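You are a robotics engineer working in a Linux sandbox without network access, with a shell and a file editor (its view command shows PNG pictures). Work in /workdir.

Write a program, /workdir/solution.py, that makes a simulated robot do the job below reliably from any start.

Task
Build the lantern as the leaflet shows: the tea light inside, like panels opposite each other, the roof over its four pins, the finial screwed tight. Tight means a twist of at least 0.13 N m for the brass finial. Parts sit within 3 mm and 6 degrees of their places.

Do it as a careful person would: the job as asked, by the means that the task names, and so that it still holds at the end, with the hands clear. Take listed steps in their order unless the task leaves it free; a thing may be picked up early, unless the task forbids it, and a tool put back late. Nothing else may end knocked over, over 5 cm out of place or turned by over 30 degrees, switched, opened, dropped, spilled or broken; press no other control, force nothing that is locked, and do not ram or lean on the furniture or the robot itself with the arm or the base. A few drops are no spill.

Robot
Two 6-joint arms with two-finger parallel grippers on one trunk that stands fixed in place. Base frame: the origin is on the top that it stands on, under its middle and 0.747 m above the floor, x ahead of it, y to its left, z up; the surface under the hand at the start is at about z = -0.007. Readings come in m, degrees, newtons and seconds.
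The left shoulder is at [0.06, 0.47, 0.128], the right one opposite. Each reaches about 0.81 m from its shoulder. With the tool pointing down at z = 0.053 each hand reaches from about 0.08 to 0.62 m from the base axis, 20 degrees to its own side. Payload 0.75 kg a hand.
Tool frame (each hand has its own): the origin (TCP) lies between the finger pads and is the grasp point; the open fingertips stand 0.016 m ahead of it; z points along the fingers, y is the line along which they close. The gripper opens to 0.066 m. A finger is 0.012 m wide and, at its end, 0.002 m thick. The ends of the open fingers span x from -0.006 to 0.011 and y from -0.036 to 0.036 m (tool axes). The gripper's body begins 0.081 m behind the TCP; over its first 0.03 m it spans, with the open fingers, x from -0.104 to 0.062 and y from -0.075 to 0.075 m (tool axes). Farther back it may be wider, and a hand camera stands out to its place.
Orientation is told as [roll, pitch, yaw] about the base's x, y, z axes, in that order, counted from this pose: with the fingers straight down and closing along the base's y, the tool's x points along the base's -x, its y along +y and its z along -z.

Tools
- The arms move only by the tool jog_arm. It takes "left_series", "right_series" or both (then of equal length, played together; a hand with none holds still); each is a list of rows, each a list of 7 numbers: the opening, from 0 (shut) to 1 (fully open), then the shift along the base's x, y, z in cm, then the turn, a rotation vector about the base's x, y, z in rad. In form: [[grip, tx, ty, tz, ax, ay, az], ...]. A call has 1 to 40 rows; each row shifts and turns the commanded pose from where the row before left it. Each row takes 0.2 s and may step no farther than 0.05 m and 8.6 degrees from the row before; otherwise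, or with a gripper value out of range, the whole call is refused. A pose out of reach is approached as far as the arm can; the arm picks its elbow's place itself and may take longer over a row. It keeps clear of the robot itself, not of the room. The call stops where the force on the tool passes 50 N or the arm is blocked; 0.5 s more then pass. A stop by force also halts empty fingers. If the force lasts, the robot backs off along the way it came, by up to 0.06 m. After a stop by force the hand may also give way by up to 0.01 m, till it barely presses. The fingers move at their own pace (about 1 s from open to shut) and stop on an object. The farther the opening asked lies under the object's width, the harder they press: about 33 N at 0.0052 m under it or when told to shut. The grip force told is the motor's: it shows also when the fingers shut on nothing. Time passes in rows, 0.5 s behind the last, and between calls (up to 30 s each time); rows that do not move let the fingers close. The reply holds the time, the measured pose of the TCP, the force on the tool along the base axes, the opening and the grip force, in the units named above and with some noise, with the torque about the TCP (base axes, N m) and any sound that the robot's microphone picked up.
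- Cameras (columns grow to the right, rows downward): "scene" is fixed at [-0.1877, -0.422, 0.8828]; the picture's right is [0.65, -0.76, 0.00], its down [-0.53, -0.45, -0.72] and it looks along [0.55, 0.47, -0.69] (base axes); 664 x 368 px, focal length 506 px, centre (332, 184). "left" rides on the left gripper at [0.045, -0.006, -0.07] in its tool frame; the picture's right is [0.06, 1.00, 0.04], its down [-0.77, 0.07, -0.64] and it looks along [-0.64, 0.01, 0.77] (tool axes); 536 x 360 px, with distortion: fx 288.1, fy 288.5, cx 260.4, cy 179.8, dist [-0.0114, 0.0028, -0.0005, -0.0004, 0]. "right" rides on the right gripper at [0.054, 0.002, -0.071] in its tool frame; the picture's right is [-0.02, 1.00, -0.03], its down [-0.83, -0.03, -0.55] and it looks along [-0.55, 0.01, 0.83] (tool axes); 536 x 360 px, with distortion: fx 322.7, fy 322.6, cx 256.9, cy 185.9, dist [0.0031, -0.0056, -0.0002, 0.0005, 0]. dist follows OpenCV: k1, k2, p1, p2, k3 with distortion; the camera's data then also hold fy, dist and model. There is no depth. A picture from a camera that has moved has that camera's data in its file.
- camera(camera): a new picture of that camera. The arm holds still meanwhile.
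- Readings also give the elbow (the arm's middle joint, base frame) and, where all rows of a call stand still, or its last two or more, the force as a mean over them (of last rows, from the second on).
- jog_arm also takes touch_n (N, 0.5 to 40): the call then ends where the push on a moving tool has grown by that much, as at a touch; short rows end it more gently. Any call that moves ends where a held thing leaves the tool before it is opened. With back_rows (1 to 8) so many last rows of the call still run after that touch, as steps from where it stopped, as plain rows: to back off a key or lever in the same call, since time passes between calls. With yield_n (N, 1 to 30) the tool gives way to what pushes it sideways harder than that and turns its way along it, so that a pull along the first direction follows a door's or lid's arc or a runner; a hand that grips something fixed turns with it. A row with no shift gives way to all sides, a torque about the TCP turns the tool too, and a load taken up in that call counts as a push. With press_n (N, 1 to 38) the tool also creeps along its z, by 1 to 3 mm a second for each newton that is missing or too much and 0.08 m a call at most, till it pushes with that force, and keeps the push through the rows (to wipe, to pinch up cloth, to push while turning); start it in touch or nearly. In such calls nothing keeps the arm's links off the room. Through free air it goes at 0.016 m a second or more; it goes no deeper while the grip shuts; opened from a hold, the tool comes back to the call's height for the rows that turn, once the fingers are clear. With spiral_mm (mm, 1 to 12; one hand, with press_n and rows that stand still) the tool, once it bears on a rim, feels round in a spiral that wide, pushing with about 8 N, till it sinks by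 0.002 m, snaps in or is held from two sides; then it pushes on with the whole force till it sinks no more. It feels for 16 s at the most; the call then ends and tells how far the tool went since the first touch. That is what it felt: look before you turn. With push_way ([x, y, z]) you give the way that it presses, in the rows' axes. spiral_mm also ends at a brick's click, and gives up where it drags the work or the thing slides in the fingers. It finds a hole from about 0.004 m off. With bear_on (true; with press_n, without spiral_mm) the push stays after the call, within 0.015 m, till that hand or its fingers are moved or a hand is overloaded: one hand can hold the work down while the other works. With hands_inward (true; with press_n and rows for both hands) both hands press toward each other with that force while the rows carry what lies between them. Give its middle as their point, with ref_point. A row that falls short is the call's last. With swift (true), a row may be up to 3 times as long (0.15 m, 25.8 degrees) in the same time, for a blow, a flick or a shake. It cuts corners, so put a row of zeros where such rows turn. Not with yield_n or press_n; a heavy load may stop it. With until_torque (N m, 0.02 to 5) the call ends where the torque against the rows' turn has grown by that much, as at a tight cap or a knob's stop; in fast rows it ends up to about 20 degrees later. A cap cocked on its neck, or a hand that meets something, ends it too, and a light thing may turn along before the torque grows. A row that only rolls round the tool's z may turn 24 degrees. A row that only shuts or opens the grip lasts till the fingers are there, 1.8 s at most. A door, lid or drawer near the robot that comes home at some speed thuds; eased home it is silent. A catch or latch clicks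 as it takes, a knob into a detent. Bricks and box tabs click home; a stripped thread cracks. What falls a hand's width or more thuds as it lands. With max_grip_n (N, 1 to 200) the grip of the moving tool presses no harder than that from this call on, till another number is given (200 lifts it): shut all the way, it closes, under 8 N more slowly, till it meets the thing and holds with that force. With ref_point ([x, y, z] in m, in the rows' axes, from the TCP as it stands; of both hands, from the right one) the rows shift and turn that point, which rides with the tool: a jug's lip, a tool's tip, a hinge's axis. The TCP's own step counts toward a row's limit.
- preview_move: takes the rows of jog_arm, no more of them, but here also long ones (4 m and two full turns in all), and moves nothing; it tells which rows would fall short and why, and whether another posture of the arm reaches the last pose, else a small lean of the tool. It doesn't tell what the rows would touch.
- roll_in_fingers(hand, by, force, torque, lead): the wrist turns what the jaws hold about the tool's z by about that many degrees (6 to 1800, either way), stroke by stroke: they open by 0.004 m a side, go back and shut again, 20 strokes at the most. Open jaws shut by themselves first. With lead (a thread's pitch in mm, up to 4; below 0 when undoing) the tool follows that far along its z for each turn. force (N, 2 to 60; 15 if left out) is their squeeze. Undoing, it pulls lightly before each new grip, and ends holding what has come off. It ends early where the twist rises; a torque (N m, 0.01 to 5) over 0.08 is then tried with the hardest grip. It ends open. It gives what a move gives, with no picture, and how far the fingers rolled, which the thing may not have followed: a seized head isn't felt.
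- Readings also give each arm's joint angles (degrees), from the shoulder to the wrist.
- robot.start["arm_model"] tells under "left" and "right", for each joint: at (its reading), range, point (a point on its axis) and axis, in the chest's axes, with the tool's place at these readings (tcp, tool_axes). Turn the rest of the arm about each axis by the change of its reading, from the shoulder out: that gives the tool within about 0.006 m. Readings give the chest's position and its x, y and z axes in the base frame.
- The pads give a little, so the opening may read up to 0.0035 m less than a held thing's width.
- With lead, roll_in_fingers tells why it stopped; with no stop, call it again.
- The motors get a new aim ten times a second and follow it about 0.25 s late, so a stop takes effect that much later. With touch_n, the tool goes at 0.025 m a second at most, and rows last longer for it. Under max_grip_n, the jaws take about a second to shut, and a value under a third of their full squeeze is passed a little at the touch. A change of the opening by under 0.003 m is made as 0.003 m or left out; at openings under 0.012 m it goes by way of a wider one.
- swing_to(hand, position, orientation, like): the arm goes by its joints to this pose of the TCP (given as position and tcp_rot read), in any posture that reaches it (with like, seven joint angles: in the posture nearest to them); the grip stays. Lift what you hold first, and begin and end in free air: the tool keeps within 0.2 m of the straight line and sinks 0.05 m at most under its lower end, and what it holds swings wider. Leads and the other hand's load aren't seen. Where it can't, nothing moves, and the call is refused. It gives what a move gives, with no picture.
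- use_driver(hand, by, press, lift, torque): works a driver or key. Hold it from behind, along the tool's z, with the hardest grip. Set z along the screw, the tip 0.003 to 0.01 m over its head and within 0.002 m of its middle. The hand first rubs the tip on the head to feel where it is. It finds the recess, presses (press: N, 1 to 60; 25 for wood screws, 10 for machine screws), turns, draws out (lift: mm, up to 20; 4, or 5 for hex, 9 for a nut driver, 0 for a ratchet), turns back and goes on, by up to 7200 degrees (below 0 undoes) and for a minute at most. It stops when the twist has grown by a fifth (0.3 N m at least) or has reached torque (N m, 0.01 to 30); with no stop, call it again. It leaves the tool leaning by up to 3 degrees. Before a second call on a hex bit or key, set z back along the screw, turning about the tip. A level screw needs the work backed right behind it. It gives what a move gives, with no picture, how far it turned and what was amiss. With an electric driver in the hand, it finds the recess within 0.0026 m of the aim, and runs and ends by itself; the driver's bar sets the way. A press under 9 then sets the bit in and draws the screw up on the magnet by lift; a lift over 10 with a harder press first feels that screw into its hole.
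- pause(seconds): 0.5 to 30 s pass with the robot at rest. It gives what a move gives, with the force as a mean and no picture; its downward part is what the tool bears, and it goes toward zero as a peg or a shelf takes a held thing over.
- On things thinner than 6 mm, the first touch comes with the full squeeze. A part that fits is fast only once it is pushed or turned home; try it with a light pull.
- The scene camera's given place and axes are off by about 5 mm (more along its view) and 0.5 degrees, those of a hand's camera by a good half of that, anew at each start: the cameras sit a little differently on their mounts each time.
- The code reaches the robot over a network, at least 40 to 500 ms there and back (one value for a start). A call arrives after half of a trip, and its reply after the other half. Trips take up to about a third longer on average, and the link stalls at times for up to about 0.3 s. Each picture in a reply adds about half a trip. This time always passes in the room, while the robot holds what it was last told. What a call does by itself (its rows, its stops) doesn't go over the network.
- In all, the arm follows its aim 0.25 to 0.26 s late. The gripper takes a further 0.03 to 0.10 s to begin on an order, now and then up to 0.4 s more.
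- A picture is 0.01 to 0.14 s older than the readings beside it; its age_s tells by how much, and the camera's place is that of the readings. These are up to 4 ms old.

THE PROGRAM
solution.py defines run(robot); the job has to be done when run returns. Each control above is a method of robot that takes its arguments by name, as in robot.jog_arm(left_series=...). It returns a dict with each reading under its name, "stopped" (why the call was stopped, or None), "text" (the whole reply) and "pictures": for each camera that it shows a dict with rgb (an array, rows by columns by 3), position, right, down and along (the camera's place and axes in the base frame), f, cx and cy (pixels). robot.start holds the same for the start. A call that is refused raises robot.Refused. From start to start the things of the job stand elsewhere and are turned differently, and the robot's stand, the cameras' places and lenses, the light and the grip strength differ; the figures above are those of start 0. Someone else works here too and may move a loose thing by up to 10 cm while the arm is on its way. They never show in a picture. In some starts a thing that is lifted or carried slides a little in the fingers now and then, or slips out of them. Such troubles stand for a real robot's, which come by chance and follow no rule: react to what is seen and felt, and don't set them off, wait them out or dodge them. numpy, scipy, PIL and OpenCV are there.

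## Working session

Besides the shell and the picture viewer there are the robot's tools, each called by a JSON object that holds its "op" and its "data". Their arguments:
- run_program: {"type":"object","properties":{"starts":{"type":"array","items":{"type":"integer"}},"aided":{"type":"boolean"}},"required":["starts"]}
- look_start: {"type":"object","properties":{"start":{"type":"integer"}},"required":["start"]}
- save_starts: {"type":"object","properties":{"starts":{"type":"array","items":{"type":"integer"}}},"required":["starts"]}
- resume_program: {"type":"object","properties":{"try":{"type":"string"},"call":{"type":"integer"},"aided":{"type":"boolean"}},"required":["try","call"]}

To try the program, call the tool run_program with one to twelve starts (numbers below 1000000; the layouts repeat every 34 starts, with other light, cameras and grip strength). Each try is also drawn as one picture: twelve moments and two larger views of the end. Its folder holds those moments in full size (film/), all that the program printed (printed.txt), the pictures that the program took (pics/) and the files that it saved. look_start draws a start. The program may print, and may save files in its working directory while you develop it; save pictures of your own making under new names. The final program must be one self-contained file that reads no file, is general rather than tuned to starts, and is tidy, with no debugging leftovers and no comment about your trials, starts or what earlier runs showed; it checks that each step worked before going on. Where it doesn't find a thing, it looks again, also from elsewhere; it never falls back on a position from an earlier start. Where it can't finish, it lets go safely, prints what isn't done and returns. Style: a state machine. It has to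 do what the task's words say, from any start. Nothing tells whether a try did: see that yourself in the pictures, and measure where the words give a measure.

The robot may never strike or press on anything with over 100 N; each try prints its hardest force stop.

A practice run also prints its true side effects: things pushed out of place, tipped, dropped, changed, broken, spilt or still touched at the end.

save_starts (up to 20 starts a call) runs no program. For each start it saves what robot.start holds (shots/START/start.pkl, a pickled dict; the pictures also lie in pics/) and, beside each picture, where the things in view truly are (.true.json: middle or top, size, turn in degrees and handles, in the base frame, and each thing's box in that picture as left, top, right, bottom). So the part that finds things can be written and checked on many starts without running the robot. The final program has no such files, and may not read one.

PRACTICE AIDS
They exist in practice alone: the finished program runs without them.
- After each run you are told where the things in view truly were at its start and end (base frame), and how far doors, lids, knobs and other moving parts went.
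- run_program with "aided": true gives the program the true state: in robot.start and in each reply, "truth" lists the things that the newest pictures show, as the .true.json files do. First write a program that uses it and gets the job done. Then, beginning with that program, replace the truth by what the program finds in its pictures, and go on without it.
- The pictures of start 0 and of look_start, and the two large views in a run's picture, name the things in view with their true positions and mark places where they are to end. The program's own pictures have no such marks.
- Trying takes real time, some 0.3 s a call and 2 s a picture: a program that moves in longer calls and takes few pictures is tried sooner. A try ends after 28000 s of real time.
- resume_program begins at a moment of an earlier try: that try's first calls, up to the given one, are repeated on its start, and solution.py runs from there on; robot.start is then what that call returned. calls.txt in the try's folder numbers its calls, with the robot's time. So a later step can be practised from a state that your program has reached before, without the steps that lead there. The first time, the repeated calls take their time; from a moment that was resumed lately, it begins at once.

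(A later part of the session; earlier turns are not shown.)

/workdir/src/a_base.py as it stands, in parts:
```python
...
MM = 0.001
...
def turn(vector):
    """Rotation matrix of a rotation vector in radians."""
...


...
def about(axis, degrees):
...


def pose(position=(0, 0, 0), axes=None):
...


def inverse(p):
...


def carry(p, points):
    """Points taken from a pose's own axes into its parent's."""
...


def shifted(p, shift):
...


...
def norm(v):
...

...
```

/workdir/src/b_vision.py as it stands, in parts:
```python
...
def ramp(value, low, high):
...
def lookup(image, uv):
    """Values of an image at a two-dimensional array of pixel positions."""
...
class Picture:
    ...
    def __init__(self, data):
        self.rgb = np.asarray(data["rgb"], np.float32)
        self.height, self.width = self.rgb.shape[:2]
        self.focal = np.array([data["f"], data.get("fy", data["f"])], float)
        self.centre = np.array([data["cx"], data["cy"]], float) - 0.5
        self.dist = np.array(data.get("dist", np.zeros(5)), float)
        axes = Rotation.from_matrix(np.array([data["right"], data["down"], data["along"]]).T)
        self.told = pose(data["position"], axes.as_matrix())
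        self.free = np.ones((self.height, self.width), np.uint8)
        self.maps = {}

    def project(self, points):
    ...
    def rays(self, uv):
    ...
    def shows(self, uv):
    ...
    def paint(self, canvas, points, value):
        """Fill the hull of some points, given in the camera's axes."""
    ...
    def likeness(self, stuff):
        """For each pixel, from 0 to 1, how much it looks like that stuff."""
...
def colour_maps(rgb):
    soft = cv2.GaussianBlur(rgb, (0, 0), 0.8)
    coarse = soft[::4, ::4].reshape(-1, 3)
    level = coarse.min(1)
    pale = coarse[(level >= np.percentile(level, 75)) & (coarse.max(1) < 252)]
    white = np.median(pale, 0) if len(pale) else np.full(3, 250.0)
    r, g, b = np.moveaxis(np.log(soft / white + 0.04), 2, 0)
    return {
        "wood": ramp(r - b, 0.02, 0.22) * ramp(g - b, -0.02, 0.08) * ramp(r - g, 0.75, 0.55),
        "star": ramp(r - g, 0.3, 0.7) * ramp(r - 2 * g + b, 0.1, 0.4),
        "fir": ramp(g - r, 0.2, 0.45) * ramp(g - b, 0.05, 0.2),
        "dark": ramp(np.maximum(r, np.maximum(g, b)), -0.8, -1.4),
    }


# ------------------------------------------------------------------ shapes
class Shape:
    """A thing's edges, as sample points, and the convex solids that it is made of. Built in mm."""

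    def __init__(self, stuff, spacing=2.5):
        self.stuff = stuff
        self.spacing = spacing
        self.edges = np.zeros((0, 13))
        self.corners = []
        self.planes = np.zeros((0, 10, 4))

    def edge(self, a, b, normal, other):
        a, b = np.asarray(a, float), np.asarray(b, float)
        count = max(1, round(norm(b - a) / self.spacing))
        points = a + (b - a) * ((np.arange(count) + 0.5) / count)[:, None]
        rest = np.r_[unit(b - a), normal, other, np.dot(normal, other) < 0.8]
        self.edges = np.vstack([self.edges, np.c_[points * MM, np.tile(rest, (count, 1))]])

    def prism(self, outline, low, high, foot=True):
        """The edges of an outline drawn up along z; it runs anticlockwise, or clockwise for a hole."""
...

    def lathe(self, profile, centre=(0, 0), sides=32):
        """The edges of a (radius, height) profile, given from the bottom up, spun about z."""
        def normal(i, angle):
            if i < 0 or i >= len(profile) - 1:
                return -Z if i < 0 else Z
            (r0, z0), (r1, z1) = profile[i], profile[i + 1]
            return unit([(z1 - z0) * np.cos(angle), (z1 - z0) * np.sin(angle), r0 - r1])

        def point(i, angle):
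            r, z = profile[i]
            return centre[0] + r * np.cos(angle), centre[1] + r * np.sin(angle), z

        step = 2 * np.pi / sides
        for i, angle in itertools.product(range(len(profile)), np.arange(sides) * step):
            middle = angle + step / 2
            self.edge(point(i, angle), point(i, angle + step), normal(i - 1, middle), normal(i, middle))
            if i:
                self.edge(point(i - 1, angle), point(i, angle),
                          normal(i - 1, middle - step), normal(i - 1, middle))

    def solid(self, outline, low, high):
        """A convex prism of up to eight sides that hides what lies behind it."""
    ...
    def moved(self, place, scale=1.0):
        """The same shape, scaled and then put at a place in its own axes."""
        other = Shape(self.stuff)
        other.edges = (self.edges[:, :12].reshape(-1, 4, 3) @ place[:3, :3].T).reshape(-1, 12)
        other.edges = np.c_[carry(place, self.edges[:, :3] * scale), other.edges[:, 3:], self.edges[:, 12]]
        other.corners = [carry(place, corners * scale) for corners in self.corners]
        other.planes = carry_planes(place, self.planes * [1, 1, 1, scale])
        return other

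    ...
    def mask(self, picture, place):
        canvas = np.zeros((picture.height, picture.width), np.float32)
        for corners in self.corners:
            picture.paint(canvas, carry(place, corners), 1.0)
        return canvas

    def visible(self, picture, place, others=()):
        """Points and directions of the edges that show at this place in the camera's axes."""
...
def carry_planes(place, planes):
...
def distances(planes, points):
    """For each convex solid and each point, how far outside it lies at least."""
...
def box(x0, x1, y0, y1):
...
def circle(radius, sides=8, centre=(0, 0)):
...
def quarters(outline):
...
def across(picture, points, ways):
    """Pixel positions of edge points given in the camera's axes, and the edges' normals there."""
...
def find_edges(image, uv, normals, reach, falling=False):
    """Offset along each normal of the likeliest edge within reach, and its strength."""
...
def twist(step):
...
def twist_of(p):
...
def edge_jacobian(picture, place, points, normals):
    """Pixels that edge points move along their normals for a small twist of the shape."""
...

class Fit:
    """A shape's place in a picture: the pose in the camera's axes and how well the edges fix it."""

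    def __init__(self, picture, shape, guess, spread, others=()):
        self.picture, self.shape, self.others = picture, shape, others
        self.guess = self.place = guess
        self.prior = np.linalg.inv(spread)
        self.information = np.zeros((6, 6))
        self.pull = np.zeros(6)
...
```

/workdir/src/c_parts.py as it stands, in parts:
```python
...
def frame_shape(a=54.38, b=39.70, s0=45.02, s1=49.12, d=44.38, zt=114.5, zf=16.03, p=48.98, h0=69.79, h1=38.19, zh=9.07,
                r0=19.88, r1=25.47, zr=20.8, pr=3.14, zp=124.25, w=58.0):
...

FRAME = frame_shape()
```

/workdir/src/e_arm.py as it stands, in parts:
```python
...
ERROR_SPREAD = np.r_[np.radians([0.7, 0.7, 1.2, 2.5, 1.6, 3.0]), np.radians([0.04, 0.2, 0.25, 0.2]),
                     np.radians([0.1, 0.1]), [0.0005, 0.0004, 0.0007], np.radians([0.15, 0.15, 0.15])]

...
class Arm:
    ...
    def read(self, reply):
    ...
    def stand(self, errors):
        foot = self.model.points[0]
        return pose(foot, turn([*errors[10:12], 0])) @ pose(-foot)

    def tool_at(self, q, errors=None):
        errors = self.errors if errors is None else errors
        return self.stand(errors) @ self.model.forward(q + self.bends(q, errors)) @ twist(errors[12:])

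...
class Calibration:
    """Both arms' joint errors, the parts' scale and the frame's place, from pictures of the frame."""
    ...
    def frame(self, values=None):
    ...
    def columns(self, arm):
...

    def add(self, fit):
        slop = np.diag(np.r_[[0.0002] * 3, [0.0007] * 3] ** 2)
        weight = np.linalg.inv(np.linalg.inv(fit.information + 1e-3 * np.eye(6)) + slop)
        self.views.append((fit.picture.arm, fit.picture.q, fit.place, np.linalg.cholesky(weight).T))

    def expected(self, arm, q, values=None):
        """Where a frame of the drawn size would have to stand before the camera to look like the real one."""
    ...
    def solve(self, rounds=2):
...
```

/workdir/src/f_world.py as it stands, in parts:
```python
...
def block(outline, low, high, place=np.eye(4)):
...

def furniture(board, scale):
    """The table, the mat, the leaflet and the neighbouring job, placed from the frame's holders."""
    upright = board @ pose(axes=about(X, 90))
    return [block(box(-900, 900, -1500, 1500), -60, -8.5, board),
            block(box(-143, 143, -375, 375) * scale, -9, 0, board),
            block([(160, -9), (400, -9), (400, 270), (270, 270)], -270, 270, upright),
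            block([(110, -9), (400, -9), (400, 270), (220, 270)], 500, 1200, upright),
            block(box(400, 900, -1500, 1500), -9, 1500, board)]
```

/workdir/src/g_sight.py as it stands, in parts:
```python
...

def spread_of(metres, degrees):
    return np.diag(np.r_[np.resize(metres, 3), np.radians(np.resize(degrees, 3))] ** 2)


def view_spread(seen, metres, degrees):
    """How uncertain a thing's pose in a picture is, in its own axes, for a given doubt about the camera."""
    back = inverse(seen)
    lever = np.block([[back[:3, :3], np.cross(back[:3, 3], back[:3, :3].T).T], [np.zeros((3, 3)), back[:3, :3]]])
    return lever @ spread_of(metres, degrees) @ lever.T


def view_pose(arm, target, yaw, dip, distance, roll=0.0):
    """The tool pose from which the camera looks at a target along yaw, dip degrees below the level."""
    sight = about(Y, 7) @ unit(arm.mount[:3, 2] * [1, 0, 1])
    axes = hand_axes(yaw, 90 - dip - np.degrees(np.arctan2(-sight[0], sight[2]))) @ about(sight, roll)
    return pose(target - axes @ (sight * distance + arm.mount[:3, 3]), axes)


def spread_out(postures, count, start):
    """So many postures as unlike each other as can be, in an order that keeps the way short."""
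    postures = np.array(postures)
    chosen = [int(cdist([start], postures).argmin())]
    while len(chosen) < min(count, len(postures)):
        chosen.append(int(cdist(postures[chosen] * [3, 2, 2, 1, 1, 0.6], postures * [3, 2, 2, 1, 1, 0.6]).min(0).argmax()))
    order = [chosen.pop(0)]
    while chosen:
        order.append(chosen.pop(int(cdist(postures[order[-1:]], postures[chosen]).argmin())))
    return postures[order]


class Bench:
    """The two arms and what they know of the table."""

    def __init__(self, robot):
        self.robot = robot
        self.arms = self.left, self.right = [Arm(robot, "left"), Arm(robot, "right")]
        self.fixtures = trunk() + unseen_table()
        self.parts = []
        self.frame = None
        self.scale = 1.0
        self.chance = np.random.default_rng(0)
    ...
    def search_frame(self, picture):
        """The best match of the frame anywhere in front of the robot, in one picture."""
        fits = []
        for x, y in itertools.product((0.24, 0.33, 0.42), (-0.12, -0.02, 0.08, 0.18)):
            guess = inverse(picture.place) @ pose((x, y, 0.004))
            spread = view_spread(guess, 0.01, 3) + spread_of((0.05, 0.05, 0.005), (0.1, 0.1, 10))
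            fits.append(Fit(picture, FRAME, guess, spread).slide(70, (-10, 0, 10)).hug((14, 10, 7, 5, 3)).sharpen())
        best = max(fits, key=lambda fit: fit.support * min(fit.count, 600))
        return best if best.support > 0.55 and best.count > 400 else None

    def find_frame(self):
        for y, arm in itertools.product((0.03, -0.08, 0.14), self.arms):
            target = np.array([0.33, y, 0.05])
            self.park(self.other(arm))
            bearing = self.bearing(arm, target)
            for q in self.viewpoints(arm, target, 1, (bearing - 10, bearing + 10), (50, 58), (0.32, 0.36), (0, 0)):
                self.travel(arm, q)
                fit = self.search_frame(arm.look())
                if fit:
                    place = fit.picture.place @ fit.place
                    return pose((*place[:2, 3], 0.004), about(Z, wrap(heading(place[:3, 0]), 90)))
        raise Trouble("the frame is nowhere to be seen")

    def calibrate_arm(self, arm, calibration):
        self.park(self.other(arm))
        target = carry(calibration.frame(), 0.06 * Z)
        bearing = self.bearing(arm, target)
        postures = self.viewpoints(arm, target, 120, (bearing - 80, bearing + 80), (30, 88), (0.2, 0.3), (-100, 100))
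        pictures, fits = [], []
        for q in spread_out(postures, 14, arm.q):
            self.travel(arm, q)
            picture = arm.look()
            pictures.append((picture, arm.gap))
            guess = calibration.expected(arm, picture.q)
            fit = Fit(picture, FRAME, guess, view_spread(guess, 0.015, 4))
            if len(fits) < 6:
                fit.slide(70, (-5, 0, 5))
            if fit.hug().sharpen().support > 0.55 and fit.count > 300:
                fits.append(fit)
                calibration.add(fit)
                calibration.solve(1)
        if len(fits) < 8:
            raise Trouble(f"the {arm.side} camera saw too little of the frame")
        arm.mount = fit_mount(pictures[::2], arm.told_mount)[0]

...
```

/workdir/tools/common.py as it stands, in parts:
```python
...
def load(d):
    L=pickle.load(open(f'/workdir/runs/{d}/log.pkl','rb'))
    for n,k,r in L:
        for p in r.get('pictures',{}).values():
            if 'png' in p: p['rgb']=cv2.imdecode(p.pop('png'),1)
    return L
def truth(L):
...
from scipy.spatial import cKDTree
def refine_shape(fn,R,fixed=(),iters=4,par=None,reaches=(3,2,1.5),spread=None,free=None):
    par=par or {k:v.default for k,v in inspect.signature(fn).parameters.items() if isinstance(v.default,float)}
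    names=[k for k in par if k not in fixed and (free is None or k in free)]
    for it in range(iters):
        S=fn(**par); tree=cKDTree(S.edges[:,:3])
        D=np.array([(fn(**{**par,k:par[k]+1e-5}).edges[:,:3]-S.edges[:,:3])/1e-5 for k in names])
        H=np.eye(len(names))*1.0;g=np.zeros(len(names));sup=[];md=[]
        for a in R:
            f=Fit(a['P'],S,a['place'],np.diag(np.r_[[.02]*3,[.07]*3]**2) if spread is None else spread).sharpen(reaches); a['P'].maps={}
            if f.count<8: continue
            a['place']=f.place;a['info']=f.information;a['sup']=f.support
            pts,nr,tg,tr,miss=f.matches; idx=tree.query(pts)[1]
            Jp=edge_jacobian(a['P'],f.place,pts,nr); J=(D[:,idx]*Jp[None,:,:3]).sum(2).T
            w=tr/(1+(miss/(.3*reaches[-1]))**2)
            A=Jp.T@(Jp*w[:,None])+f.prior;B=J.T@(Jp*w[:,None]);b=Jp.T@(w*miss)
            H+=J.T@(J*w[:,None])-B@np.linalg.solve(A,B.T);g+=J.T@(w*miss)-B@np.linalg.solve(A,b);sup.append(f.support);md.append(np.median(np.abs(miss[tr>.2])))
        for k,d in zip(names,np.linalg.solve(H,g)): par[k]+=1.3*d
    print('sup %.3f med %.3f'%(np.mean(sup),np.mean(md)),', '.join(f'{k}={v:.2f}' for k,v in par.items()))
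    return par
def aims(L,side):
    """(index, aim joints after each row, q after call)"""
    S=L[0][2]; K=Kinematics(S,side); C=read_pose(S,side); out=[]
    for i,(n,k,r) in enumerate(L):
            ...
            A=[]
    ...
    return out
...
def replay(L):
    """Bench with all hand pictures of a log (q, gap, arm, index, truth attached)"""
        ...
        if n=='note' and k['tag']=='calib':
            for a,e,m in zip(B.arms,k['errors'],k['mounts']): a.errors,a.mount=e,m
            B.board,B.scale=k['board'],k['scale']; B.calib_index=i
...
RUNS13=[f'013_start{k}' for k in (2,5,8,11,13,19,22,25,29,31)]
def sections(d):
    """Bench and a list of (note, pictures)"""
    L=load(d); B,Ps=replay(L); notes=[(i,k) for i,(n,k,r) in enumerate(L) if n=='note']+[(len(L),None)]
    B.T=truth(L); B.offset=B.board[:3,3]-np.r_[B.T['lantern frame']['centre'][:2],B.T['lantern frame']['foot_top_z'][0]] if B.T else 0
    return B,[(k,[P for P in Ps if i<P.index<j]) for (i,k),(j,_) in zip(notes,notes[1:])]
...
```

View /workdir/view/a.png

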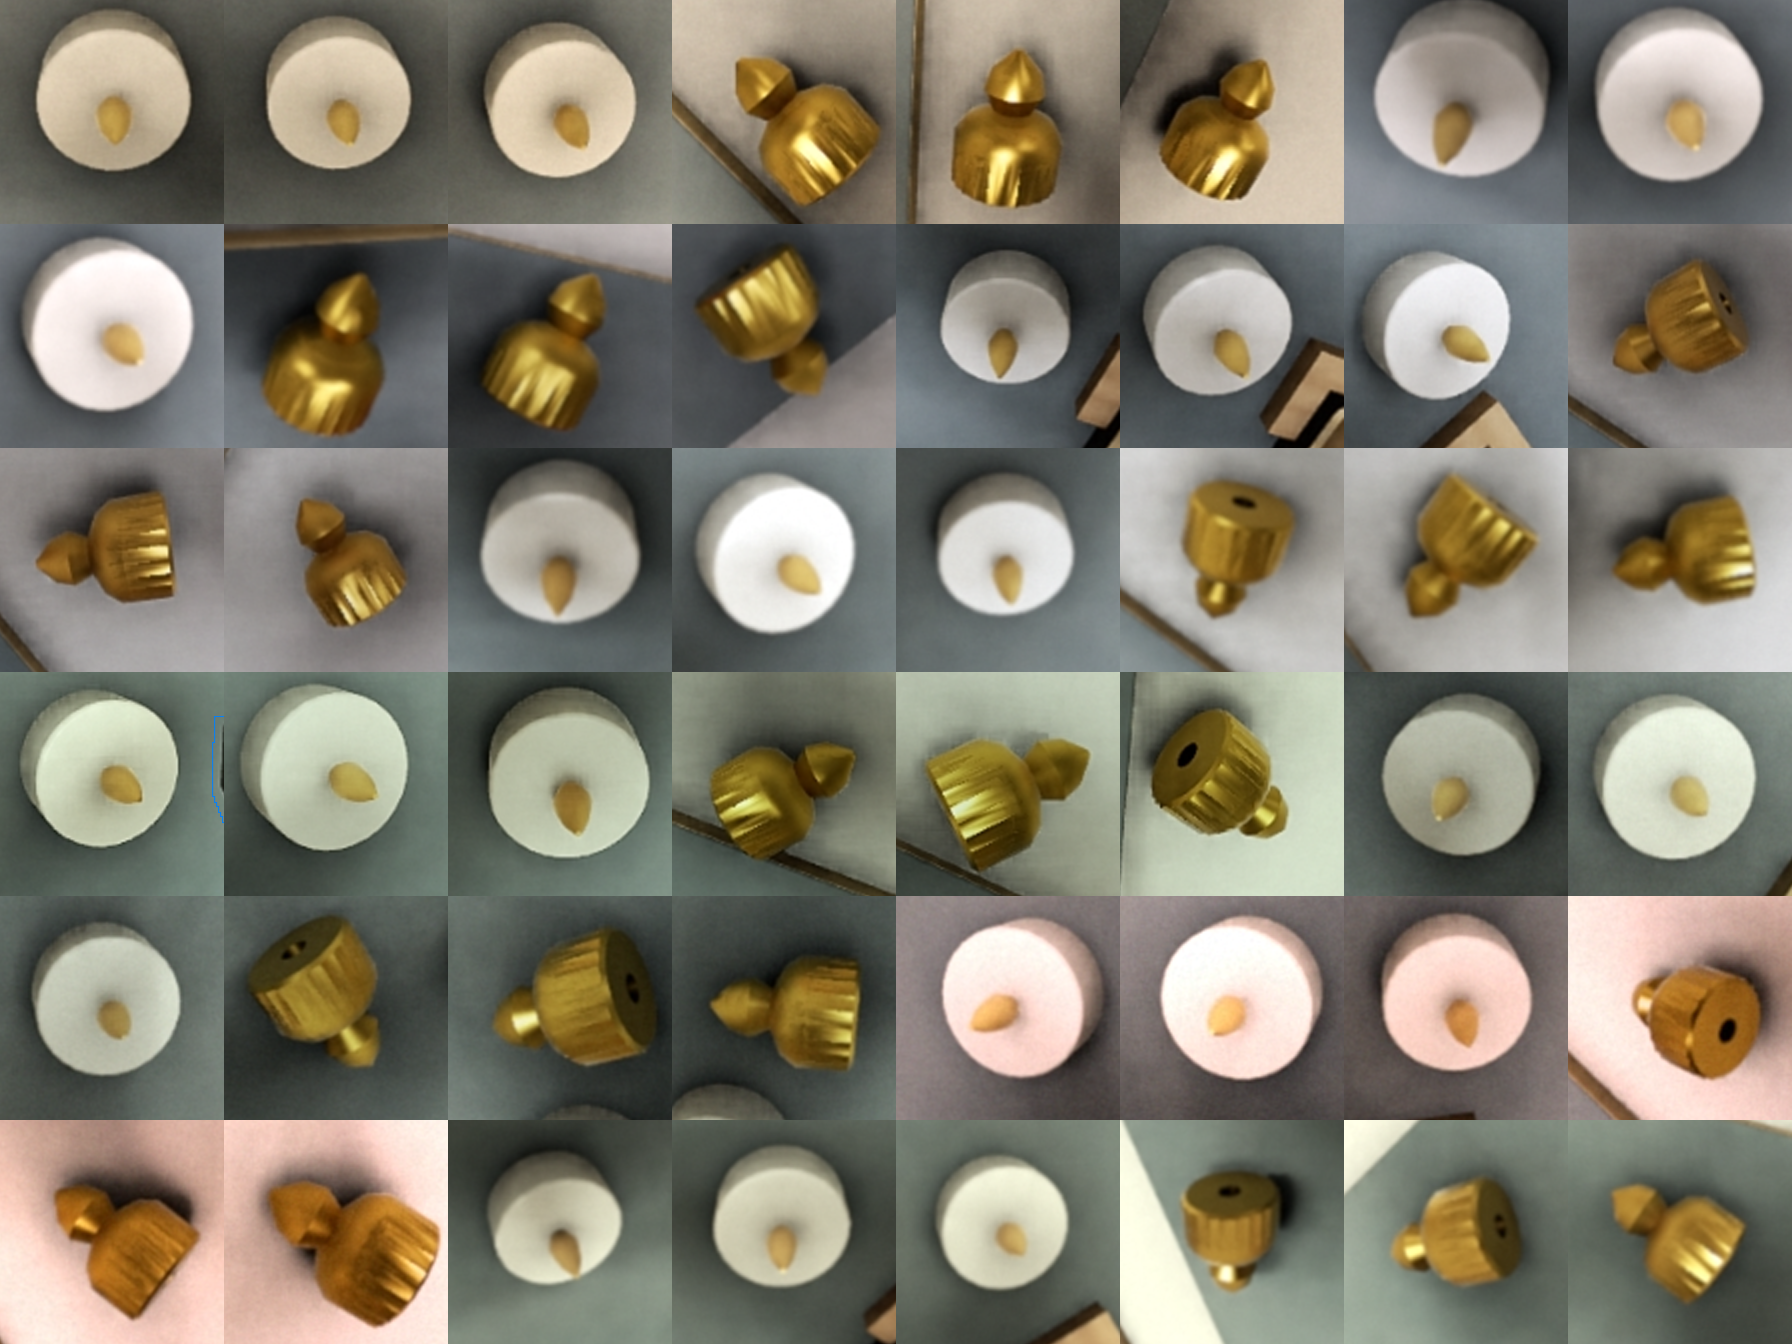

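View /workdir/view/b.png

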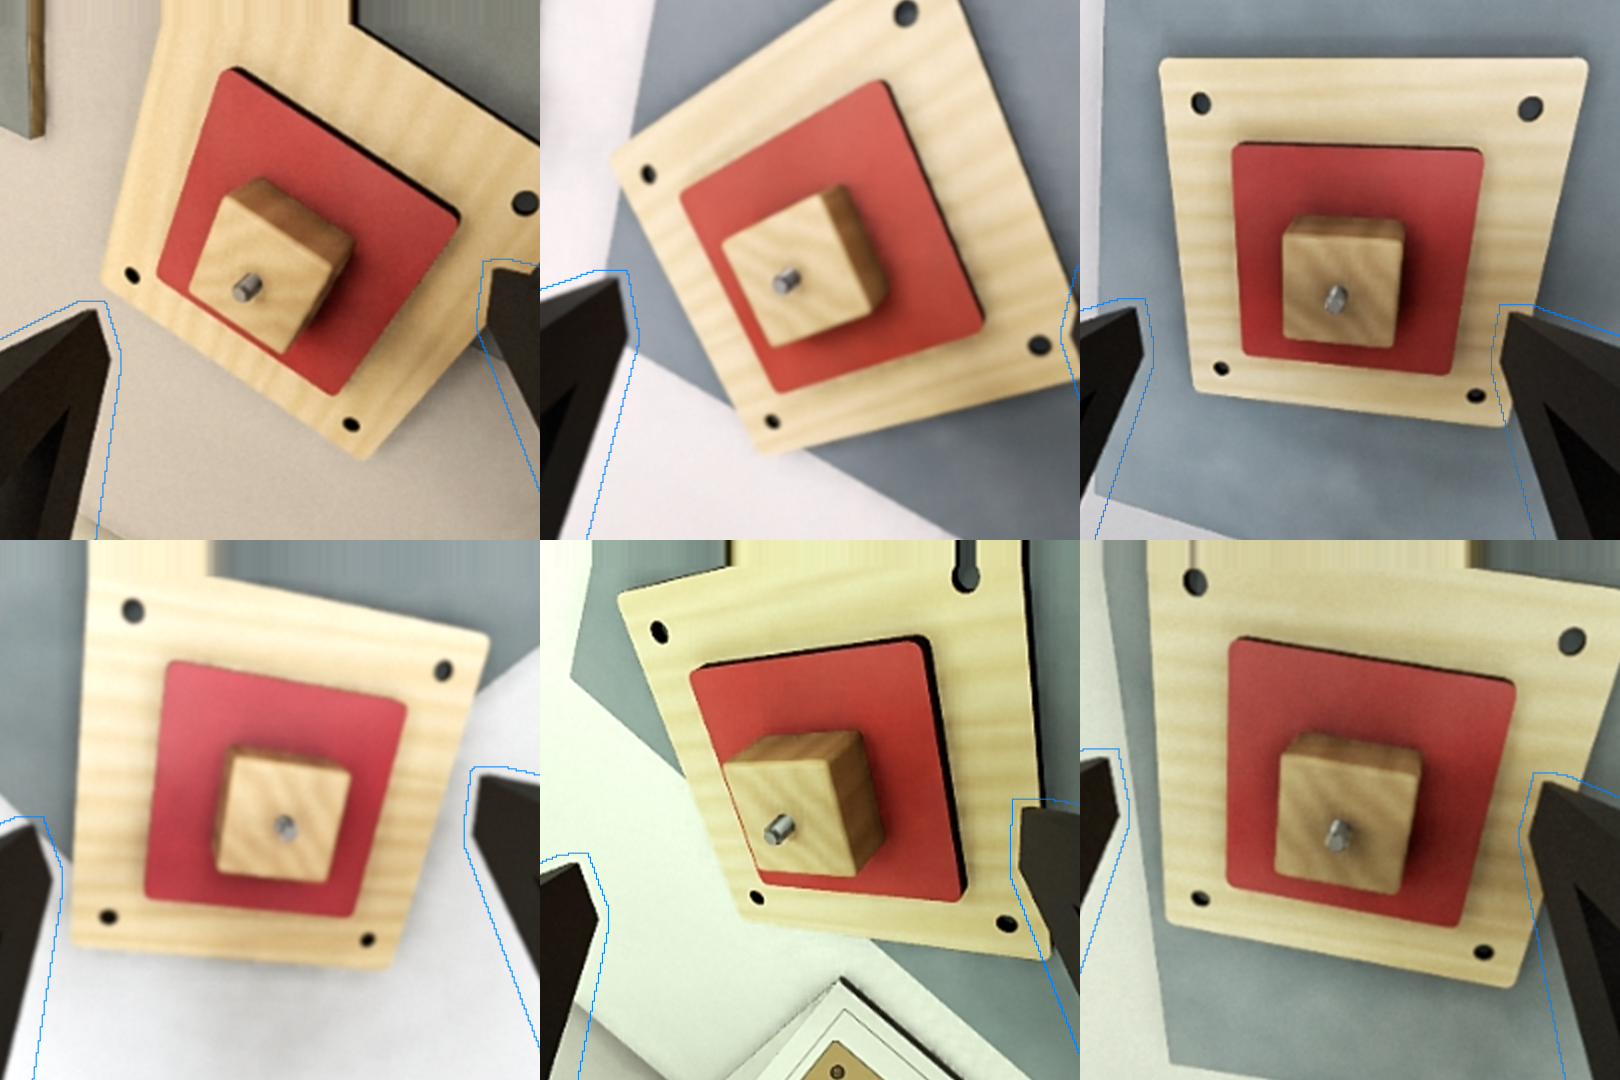

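```bash
cd /workdir && python3 - <<'EOF'
import re
s=open('src/b_vision.py').read()
i=s.index('class Fit:')
s=s[:i]+'''def spread_of(metres, degrees):
    return np.diag(np.r_[np.resize(metres, 3), np.radians(np.resize(degrees, 3))] ** 2)


def spread_in(place, spread):
    """The spread of small twists in a pose's parent axes, told in its own axes."""
    back = inverse(place)
    lever = np.block([[back[:3, :3], np.cross(back[:3, 3], back[:3, :3].T).T], [np.zeros((3, 3)), back[:3, :3]]])
    return lever @ spread @ lever.T


def level_spread(place, metres, degrees):
    """A spread along and about the base's axes, told in a pose's own axes."""
    return spread_in(pose(axes=place[:3, :3]), spread_of(metres, degrees))


class View:
    """A shape in one picture: its pose in the camera's axes and the edges matched there."""

    def __init__(self, picture, shape, place, others):
        self.picture, self.shape = picture, shape
        self.seen = inverse(picture.place) @ place
        self.others = [(thing.shape, inverse(picture.place) @ thing.place) for thing in others]
        self.information = np.zeros((6, 6))
        self.count, self.hits = 0, 0

    def slide(self, reach, spins=(0,)):
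        """Shift the outline in the picture to where it covers the most of its stuff."""
        picture = self.picture
        stuff = (picture.likeness(self.shape.stuff) - 0.5) * picture.free.astype(np.float32)
        stuff = cv2.resize(stuff, None, fx=0.5, fy=0.5, interpolation=cv2.INTER_AREA)
        pad = int(reach / 2) + 1
        stuff = cv2.copyMakeBorder(stuff, pad, pad, pad, pad, cv2.BORDER_CONSTANT, value=0)
        best, start = -np.inf, self.seen
        for spin in spins:
            seen = start @ pose(axes=about(Z, spin))
            mask = cv2.resize(self.shape.mask(picture, seen), None, fx=0.5, fy=0.5, interpolation=cv2.INTER_AREA)
            if mask.sum() < 4:
                continue
            scores = cv2.matchTemplate(stuff, mask - 0.85 * cv2.GaussianBlur(mask, (0, 0), 3.5), cv2.TM_CCORR)
            _, score, _, spot = cv2.minMaxLoc(scores)
            if score > best:
                middle = 2 * np.argwhere(mask > 0).mean(0)[::-1]
                old, new = picture.rays([middle, middle + 2 * (np.array(spot) - pad)])
                best, self.seen = score, pose(axes=turn(np.cross(old, new))) @ seen

    def choose(self):
        self.points, self.ways = self.shape.visible(self.picture, self.seen, self.others)
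        self.count, self.hits = len(self.points), 0

    def match(self, reach, by_colour):
        """Find each edge point's partner: the border of the shape's stuff, or else any edge."""
        picture = self.picture
        uv, self.normals = across(picture, carry(self.seen, self.points), self.ways @ self.seen[:3, :3].T)
        if by_colour:
            sides = uv + self.normals * np.array([-2.0, 2.0])[:, None, None]
            behind, ahead = lookup(self.shape.mask(picture, self.seen), sides)
            self.normals[behind < ahead] *= -1
            offset, strength = find_edges(picture.likeness(self.shape.stuff), uv, self.normals, reach, True)
            self.trust = ramp(strength, 0.08, 0.3) * (np.abs(behind - ahead) > 0.8)
        else:
            offset, strength = find_edges(picture.rgb, uv, self.normals, reach)
            self.trust = ramp(strength, 3.0, 14.0)
        self.target = (uv * self.normals).sum(1) + offset

    def weigh(self, tolerance):
        """How well the matches fix the pose, and which way they pull it."""
        self.miss = self.target - (self.picture.project(carry(self.seen, self.points)) * self.normals).sum(1)
        noise = 1.5 * tolerance * max(1.0, self.count / 150) ** 0.5
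        weight = self.trust / (1 + (self.miss / tolerance) ** 2) / noise ** 2
        jacobian = edge_jacobian(self.picture, self.seen, self.points, self.normals)
        self.information = jacobian.T @ (jacobian * weight[:, None])
        self.hits = int(np.sum((np.abs(self.miss) < 0.8) & (self.trust > 0.2)))
        return self.information, jacobian.T @ (weight * self.miss)


class Fit:
    """A shape's place, drawn onto its edges in several pictures whose own places are a little in doubt."""

    def __init__(self, shape, guess, spread, pictures, others=()):
        self.guess = self.place = guess
        self.spread, self.prior = spread, np.linalg.inv(spread)
        self.views = [View(picture, shape, guess, others) for picture in pictures]

    @property
    def count(self):
        return sum(view.count for view in self.views)

    @property
    def support(self):
        return sum(view.hits for view in self.views) / max(1, self.count)

    def slide(self, reach, spins=(0,)):
        for view in self.views:
            view.slide(reach, spins)
        return self

    def hug(self, reaches=(10, 7, 5, 3)):
        for reach in reaches:
            self.draw_on([reach], True)
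        return self

    def sharpen(self, reaches=(3, 2, 1.5)):
        self.draw_on(reaches, False)
        return self

    def draw_on(self, reaches, by_colour):
        for view in self.views:
            view.choose()
        views = [view for view in self.views if view.count]
        for reach in reaches:
            for view in views:
                view.match(reach, by_colour)
            for _ in range(4):
                self.adjust(views, 0.32 * reach)

    def adjust(self, views, tolerance):
        matrix, pull, slips = self.prior, self.prior @ twist_of(inverse(self.place) @ self.guess), {}
        for view in views:
            information, drag = view.weigh(tolerance)
            drag = drag + information @ twist_of(inverse(self.place) @ view.picture.place @ view.seen)
            doubt = spread_in(view.seen, view.picture.doubt)
            gain = np.linalg.inv(np.eye(6) + information @ doubt)
            matrix, pull = matrix + gain @ information, pull + gain @ drag
            slips[view] = doubt @ gain, information, drag
        self.spread = np.linalg.inv(matrix)
        step = self.spread @ pull
        self.place = self.place @ twist(step)
        for view in self.views:
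            view.seen = inverse(view.picture.place) @ self.place
            if view in slips:
                give, information, drag = slips[view]
                view.seen = view.seen @ twist(give @ (drag - information @ step))


FIXED = spread_of(1e-5, 0.001)
'''
s=s.replace('''        self.free = np.ones''','''        self.place, self.doubt = self.told, spread_of(0.0005, 0.12)
        self.free = np.ones''')
s=s.replace('''    def __init__(self, stuff, spacing=2.5):
        self.stuff = stuff
''','''    def __init__(self, stuff, spacing=2.5, dark_rim=False):
        self.stuff, self.dark_rim = stuff, dark_rim
''')
s=s.replace("other = Shape(self.stuff)","other = Shape(self.stuff, self.spacing, self.dark_rim)")
s=s.replace('''            picture.paint(canvas, carry(place, corners), 1.0)
''','''            corners = carry(place, corners)
            if self.dark_rim:
                corners = min(np.split(corners, 2), key=lambda face: norm(face.mean(0)))
            picture.paint(canvas, corners, 1.0)
''')
s=s.replace('''        "dark":''','''        "brass": ramp(g - b, 0.45, 0.85) * ramp(r - g, -0.05, 0.08),
        "white": ramp(g, -0.5, -0.15) * ramp(np.abs(r - b), 0.3, 0.15),
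        "dark":''')
s=s.replace('''    return {
        "wood"''','''    maps = {
        "wood"''').replace('''-0.8, -1.4),
    }
''','''-0.8, -1.4),
    }
    return {**maps, "roof": np.maximum(maps["wood"], maps["star"]), "light": np.maximum(maps["wood"], maps["white"])}
''')
open('src/b_vision.py','w').write(s)

s=open('src/c_parts.py').read()
s=s.replace("FRAME = frame_shape()\n",'''def panel_shape(kind, w=44.0, t=2.0, h=98.0):
    shape = Shape(kind, dark_rim=True)
    shape.prism(box(-w, w, 0, h), -t, t)
    shape.solid(box(-w, w, 0, h), -t, t)
    return shape.moved(pose(axes=about(X, 90)))


def roof_shape(w=62.0, z1=4.0, r=38.0, z2=8.0, b=17.5, z3=32.0, sr=2.5, z4=42.0, hr=3.5, p=49.0):
    shape = Shape("roof", 3.0, dark_rim=True)
    for half, low, high in ((w, 0, z1), (r, z1, z2), (b, z2, z3)):
        shape.prism(box(-half, half, -half, half), low, high)
        shape.solid(box(-half, half, -half, half), low, high)
    for centre in quarters((p, p)):
        shape.prism(circle(hr, 12, centre)[::-1], 0, z1)
    shape.prism(circle(sr, 12), z3, z4)
    shape.solid(circle(sr * 0.95), z3, z4)
    return shape


def light_shape(r=18.5, h=18.0, f0=2.5, f1=4.0, z1=25.0, f2=2.8, z2=31.0, z3=36.0):
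    shape = Shape("light", 2.0)
    shape.prism(circle(r, 48), 0, h)
    shape.lathe([(f0, h + 1.5), (f1, z1), (f2, z2), (0.4, z3)], sides=12)
    shape.solid(circle(r), 0, h)
    shape.solid(circle(f2), h, z3 - 3)
    return shape


def finial_shape(r=13.2, z0=0.5, z1=12.0, r2=10.5, z2=17.0, r3=4.8, z3=20.0, r4=7.2, z4=24.5, r5=5.3, z5=30.0, z6=35.0, hr=2.6):
    shape = Shape("brass", 1.5)
    shape.lathe([(r, z0), (r, z1), (r2, z2), (r3, z3), (r4, z4), (r5, z5), (0.3, z6)], creases=[0])
    shape.prism(circle(hr, 12)[::-1], 0, 8)
    shape.solid(circle(r), 0, z1)
    shape.solid(circle(r2), z1, z2)
    shape.solid(circle(r3), z2, z5)
    shape.solid(circle((r4 + r5) / 2), (z3 + z4) / 2, (z4 + z5) / 2)
    return shape


FRAME = frame_shape()
''')
open('src/c_parts.py','w').write(s)

s=open('src/b_vision.py').read()
s=s.replace("def edge(self, a, b, normal, other):","def edge(self, a, b, normal, other, smooth=False):")
s=s.replace("np.dot(normal, other) < 0.8]","np.dot(normal, other) < 0.8 and not smooth]")
s=s.replace("centre=(0, 0), sides=32):","centre=(0, 0), sides=32, creases=()):")
s=s.replace("normal(i - 1, middle), normal(i, middle))\n            if i","normal(i - 1, middle), normal(i, middle),\n                      i not in creases)\n            if i")
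s=s.replace("normal(i - 1, middle - step), normal(i - 1, middle))","normal(i - 1, middle - step), normal(i - 1, middle), True)")
open('src/b_vision.py','w').write(s)

s=open('src/g_sight.py').read()
a=s.index('def spread_of');b=s.index('def view_pose')
s=s[:a]+s[b:]
s=s.replace('''            guess = inverse(picture.place) @ pose((x, y, 0.004))
            spread = view_spread(guess, 0.01, 3) + spread_of((0.05, 0.05, 0.005), (0.1, 0.1, 10))
            fits.append(Fit(picture, FRAME, guess, spread).slide(70, (-10, 0, 10)).hug((14, 10, 7, 5, 3)).sharpen())
''','''            fit = Fit(FRAME, pose((x, y, 0.004)), spread_of((0.05, 0.05, 0.005), (0.1, 0.1, 10)), [picture])
            fits.append(fit.slide(70, (-10, 0, 10)).hug((14, 10, 7, 5, 3)).sharpen())
''').replace('''        fits = []
        for x, y''','''        fits, picture.doubt = [], spread_of(0.01, 3)
        for x, y''').replace("place = fit.picture.place @ fit.place","place = fit.place")
s=s.replace('''            guess = calibration.expected(arm, picture.q)
            fit = Fit(picture, FRAME, guess, view_spread(guess, 0.015, 4))
''','''            picture.place, picture.doubt = inverse(calibration.expected(arm, picture.q)), spread_of(0.015, 4)
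            fit = Fit(FRAME, np.eye(4), FIXED, [picture])
''').replace("calibration.add(fit)","calibration.add(fit.views[0])")
open('src/g_sight.py','w').write(s)

s=open('src/e_arm.py').read()
s=s.replace('''    def add(self, fit):''','''    def add(self, view):''').replace("fit.information","view.information").replace("(fit.picture.arm, fit.picture.q, fit.place,","(view.picture.arm, view.picture.q, view.seen,")
s=s.replace("np.radians([0.1, 0.1]), [0.0005, 0.0004, 0.0007], np.radians([0.15, 0.15, 0.15])]","np.radians([0.1, 0.1]), [0.0005, 0.0004, 0.0007], np.radians([0.15, 0.15, 0.15]),\n                     [0.002, 0.0015, 0.001]]")
s=s.replace("errors[12:]","errors[12:18]").replace("return pose(foot, turn","return pose(foot + errors[18:21], turn")
open('src/e_arm.py','w').write(s)

s=open('tools/common.py').read()
a=s.index('def refine_shape');b=s.index('def aims')
s=s[:a]+'''def refine_shape(fn,R,fixed=(),iters=4,par=None,reaches=(3,2,1.5)):
    """R: dicts with Ps, place, spread, scale, others"""
    par=par or {k:v.default for k,v in inspect.signature(fn).parameters.items() if isinstance(v.default,float)}
    names=[k for k in par if k not in fixed]; n=len(names)
    for it in range(iters):
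        S=fn(**par); tree=cKDTree(S.edges[:,:3])
        D=np.array([(fn(**{**par,k:par[k]+1e-7}).edges[:,:3]-S.edges[:,:3])/1e-7 for k in names])
        H=np.eye(n)*1.0;g=np.zeros(n);sup=[]
        for a in R:
            f=Fit(S.moved(np.eye(4),a['scale']),a['place'],a['spread'],a['Ps'],a.get('others',())).sharpen(reaches)
            V=[v for v in f.views if v.count]; a['place']=f.place; a['fit']=f; sup.append(f.support)
            m=n+6+6*len(V); A=np.zeros((m,m)); b=np.zeros(m); A[n:n+6,n:n+6]=f.prior
            for j,v in enumerate(V):
                Jp=edge_jacobian(v.picture,v.seen,v.points,v.normals); J=np.zeros((v.count,m)); sl=slice(n+6+6*j,n+12+6*j)
                J[:,:n]=(D[:,tree.query(v.points/a['scale'])[1]]*Jp[None,:,:3]).sum(2).T; J[:,n:n+6]=Jp; J[:,sl]=Jp
                w=v.trust/(1+(v.miss/(.32*reaches[-1]))**2)/.5/max(1,v.count/150)
                A+=J.T@(J*w[:,None]); b[:n]+=(J.T@(w*v.miss))[:n]; A[sl,sl]+=np.linalg.inv(spread_in(v.seen,v.picture.doubt))
            H+=A[:n,:n]-A[:n,n:]@np.linalg.solve(A[n:,n:],A[n:,:n]); g+=b[:n]
        for k,d in zip(names,np.linalg.solve(H,g)): par[k]+=1.3*d
    print('sup',np.round(sup,2),', '.join(f'{k}={v:.2f}' for k,v in par.items()))
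    return par
'''+s[b:]
s=s.replace("a.errors,a.mount=e,m","a.errors,a.mount=np.r_[e,np.zeros(len(ERROR_SPREAD)-len(e))],m")
s+='''
def recalibrate(B,Ps):
    C=Calibration(B.arms,B.board); C.values[4]=B.scale-1
    for a in B.arms: C.values[C.columns(a)]=a.errors
    for P in Ps:
        if P.index<B.calib_index:
            P.place,P.doubt=inverse(C.expected(P.arm,P.q)),spread_of(.015,4); f=Fit(FRAME,np.eye(4),FIXED,[P]).hug((5,3)).sharpen(); P.maps={}
            if f.support>.55 and f.count>300: C.add(f.views[0])
    r=C.solve(3); B.board,B.scale=C.frame(),1+C.values[4]
    for P in Ps: P.place,P.doubt=P.arm.tool_at(P.q)@P.arm.mount,spread_of(.0005,.12)
    return r
'''
open('tools/common.py','w').write(s)
EOF
cat > /tmp/a.py <<'EOF'
exec(open('/workdir/tools/common.py').read())
for d in RUNS13:
    L=load(d); B,Ps=replay(L); t=time.time(); r=recalibrate(B,Ps); T=truth(L)['lantern frame']
    print(d,'res %.2f W %.1f/%d'%(r,116*B.scale,T['size'][0]*1000),(B.board[:3,3]-np.r_[T['centre'][:2],T['foot_top_z'][0]])*1000,[a.errors[18:]*1000 for a in B.arms],'%.1fs'%(time.time()-t))
    raw=pickle.load(open(f'runs/{d}/log.pkl','rb')); raw[B.calib_index][1].update(errors=[a.errors for a in B.arms],board=B.board,scale=B.scale); pickle.dump(raw,open(f'runs/{d}/log.pkl','wb'))
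EOF
python3 /tmp/a.py
```

```text
013_start2 res 1.46 W 115.9/116 [-2.32  0.45 -1.36] [array([-0.77,  0.4 ,  0.13]), array([ 0.76, -0.4 , -0.12])] 1.6s
013_start5 res 1.11 W 115.5/115 [ 1.49  0.95 -2.27] [array([-0.56,  0.71, -0.24]), array([ 0.56, -0.71,  0.25])] 1.5s
013_start8 res 1.42 W 109.6/109 [ 0.13  4.58 -0.64] [array([ 0.18, -0.23,  0.42]), array([-0.18,  0.22, -0.41])] 1.5s
013_start11 res 2.13 W 109.7/109 [-7.53  7.37 -2.1 ] [array([-0.82,  1.76,  0.01]), array([ 0.83, -1.76,  0.01])] 1.5s
013_start13 res 1.44 W 110.2/110 [ 3.75 -4.74 -1.89] [array([-0.33,  0.03,  0.29]), array([ 0.33, -0.03, -0.29])] 1.6s
013_start19 res 1.14 W 113.4/113 [-1.6   1.75 -0.75] [array([-0.  ,  0.98, -0.13]), array([ 0.  , -0.98,  0.15])] 1.5s
013_start22 res 1.55 W 116.3/116 [ 9.08 -3.91 -1.99] [array([0.64, 1.54, 0.04]), array([-0.63, -1.54, -0.03])] 1.5s
013_start25 res 1.27 W 116.4/116 [ 2.8   1.35 -2.69] [array([ 0.66, -0.77,  0.35]), array([-0.66,  0.77, -0.36])] 1.5s
013_start29 res 1.31 W 113.2/113 [ 5.28 -0.07 -1.99] [array([ 0.3 ,  2.37, -0.06]), array([-0.3 , -2.37,  0.1 ])] 1.6s
013_start31 res 1.36 W 112.6/112 [ 1.84  3.18 -2.11] [array([0.09, 1.9 , 0.19]), array([-0.08, -1.9 , -0.18])] 1.6s
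```

```bash
cd /workdir && cat >> src/c_parts.py <<'EOF'
SHAPES = {"tea light": light_shape(), "fir": panel_shape("fir"), "star": panel_shape("star"),
          "roof": roof_shape(), "finial": finial_shape()}

# The ways in which a part can rest: its pose on the ground, the heights to search at, the turns to try.
UPRIGHT_PANEL = (np.eye(4), (0.02, 0.05, 0.08, 0.092), range(0, 180, 5))
STANCES = {
    "tea light": [(np.eye(4), (0.017,), (0,))],
    "fir": [UPRIGHT_PANEL],
    "star": [UPRIGHT_PANEL],
    "roof": [(np.eye(4), (0.003,), range(0, 90, 5))],
    "finial": [(pose((-0.012, 0, 0.0132), about(Y, 90)), (0.013,), range(0, 360, 15)), (np.eye(4), (0.008, 0.025), (0,))],
}
EOF
cat > src/f2_search.py <<'EOF'
# ------------------------------------------------------------------ search

CELL = 0.002


def grid(half_x, half_y):
    xs, ys = (np.arange(-round(half / CELL), round(half / CELL) + 1) * CELL for half in (half_x, half_y))
    return np.stack(np.meshgrid(xs, ys, [0.0], indexing="ij"), -1)[:, :, 0]


def evidence(pictures, stuff, points):
    """From 0 to 1, how much each point of a grid looks like the stuff in all pictures that show it."""
    total, count = 0.0, 0
    for picture in pictures:
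        uv = picture.project(carry(inverse(picture.place), points).astype(np.float32))
        shown = picture.shows(uv)
        total += shown * np.log(0.08 + 0.92 * lookup(picture.likeness(stuff), uv))
        count += shown
    return (np.exp(total / np.maximum(count, 1)) * (count >= 2)).astype(np.float32)


def section(shape, place, height):
    """A filter that answers to the shape's cross-section at a height, and not to what lies round it."""
    half = np.abs(carry(place, np.vstack(shape.corners))[:, :2]).max() + 0.012
    points = grid(half, half)
    away = distances(carry_planes(place, shape.planes), points.reshape(-1, 3) + height * Z).min(0)
    inside, round_it = away < 0.0005, (away > 0.002) & (away < 0.009)
    return (inside / inside.sum() - 0.8 * round_it / round_it.sum()).reshape(points.shape[:2]).astype(np.float32)


def likely_places(shape, stance, pictures, ground, count):
    """The best few poses of a part that rests in this stance somewhere on a grid of ground points."""
    rest, heights, spins = stance
    layers = [evidence(pictures, shape.stuff, ground + height * Z) for height in heights]
    places = [pose(axes=about(Z, spin)) @ rest for spin in spins]
    scores = np.array([np.mean([cv2.filter2D(layer, -1, section(shape, place, height), borderType=cv2.BORDER_CONSTANT)
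                                for layer, height in zip(layers, heights)], 0) for place in places])
    best = scores.max(0)
    peaks = np.argwhere((best == cv2.dilate(best, np.ones((15, 15), np.uint8))) & (best > 0.12))
    peaks = sorted(map(tuple, peaks), key=lambda cell: -best[cell])[:count]
    return [(shifted(places[scores[:, i, j].argmax()], ground[i, j]), best[i, j]) for i, j in peaks]
EOF
cat >> src/g_sight.py <<'EOF'

    def ground(self, points):
        """The points brought down onto the mat, or the table beside it."""
        on_mat = (np.abs(carry(inverse(self.board), points)[..., :2]) < np.multiply(MAT, self.scale * MM)).all(-1)
        return points * [1, 1, 0] + np.multiply.outer(self.board[2, 3] - 0.0085 * ~on_mat, Z)
EOF
sed -i 's/^def furniture/MAT = 143, 375\n\n\ndef furniture/' src/f_world.py
cat > /tmp/a.py <<'EOF'
exec(open('/workdir/tools/common.py').read())
out={}
for d in RUNS13:
    B,S=sections(d); line=d
    for k,Ps in S:
        if k['tag']=='close' and len(Ps)>1:
            t=k['thing']; kind=[n for n in SHAPES if n in t['name']][0]; c=np.array(t['centre'])+B.offset; sh=SHAPES[kind].moved(np.eye(4),B.scale)
            C=likely_places(sh,STANCES[kind][0],Ps,B.ground(c+grid(.1,.1)),1)
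            if not C: line+=f' {kind} NONE'; continue
            f=Fit(sh,C[0][0],level_spread(C[0][0],(.005,.005,.003),(2,2,10)),Ps).hug().sharpen()
            line+=f' | {kind[:4]} {C[0][1]:.2f} {f.support:.2f} {norm((f.place[:3,3]-c)[:2])*1000:.0f}'
            out.setdefault(kind,[]).append((d,[P.index for P in Ps],f.place))
    print(line)
pickle.dump(out,open('/tmp/close.pkl','wb'))
EOF
time python3 /tmp/a.py
```

```text
013_start2 | fir 0.49 0.79 1 | fir 0.19 0.67 2 | star 0.49 0.66 3 | star 0.18 0.95 1 | tea  0.87 0.80 1 | roof 0.75 0.68 2 | fini 0.71 0.85 18
013_start5 | fir 0.45 0.82 4 | fir 0.34 0.73 4 | star 0.23 0.89 2 | star 0.52 0.84 1 | tea  0.85 0.81 0 | roof 0.84 0.65 0 | fini 0.75 0.74 18
013_start8 | fir 0.37 0.66 2 | fir 0.24 0.07 95 | star 0.35 0.94 4 | star 0.39 0.90 3 | tea  0.83 0.76 2 | roof 0.84 0.77 3 | fini 0.80 0.88 15
013_start11 | fir 0.49 0.91 5 | fir 0.18 0.91 2 | star 0.54 0.90 5 | star 0.43 0.95 3 | tea  0.80 0.76 2 | roof 0.68 0.71 4 | fini 0.81 0.70 15
013_start13 | fir 0.27 0.62 9 | fir 0.19 0.63 5 | star 0.46 0.95 6 | star 0.56 0.88 3 | tea  0.81 0.82 2 | roof 0.83 0.70 3 | fini 0.78 0.85 15
013_start19 | fir 0.31 0.86 1 | fir 0.21 0.92 1 | star 0.46 0.89 1 | star 0.44 0.91 1 | tea  0.72 0.89 1 | roof 0.73 0.69 1 | fini 0.81 0.74 18
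013_start22 | fir 0.44 0.81 3 | fir 0.37 0.93 2 | star 0.53 0.86 2 | star 0.47 0.82 2 | tea  0.76 0.82 1 | roof 0.86 0.73 0 | fini 0.78 0.45 16
013_start25 | fir 0.24 0.86 1 | fir 0.24 0.10 103 | star 0.53 0.74 0 | star 0.51 0.81 1 | tea  0.88 0.84 0 | roof 0.76 0.70 2 | fini 0.59 0.74 16
013_start29 | fir 0.30 0.79 2 | fir 0.26 0.71 2 | star 0.44 0.88 0 | star 0.43 0.84 1 | tea  0.89 0.89 0 | roof 0.84 0.72 1 | fini 0.82 0.70 17
013_start31 | fir 0.34 0.78 1 | fir 0.18 0.66 4 | star 0.49 0.77 1 | star 0.54 0.88 1 | tea  0.83 0.83 2 | roof 0.89 0.76 2 | fini 0.75 0.73 16
real	0m14.902s
user	0m14.778s
sys	0m0.243s
```

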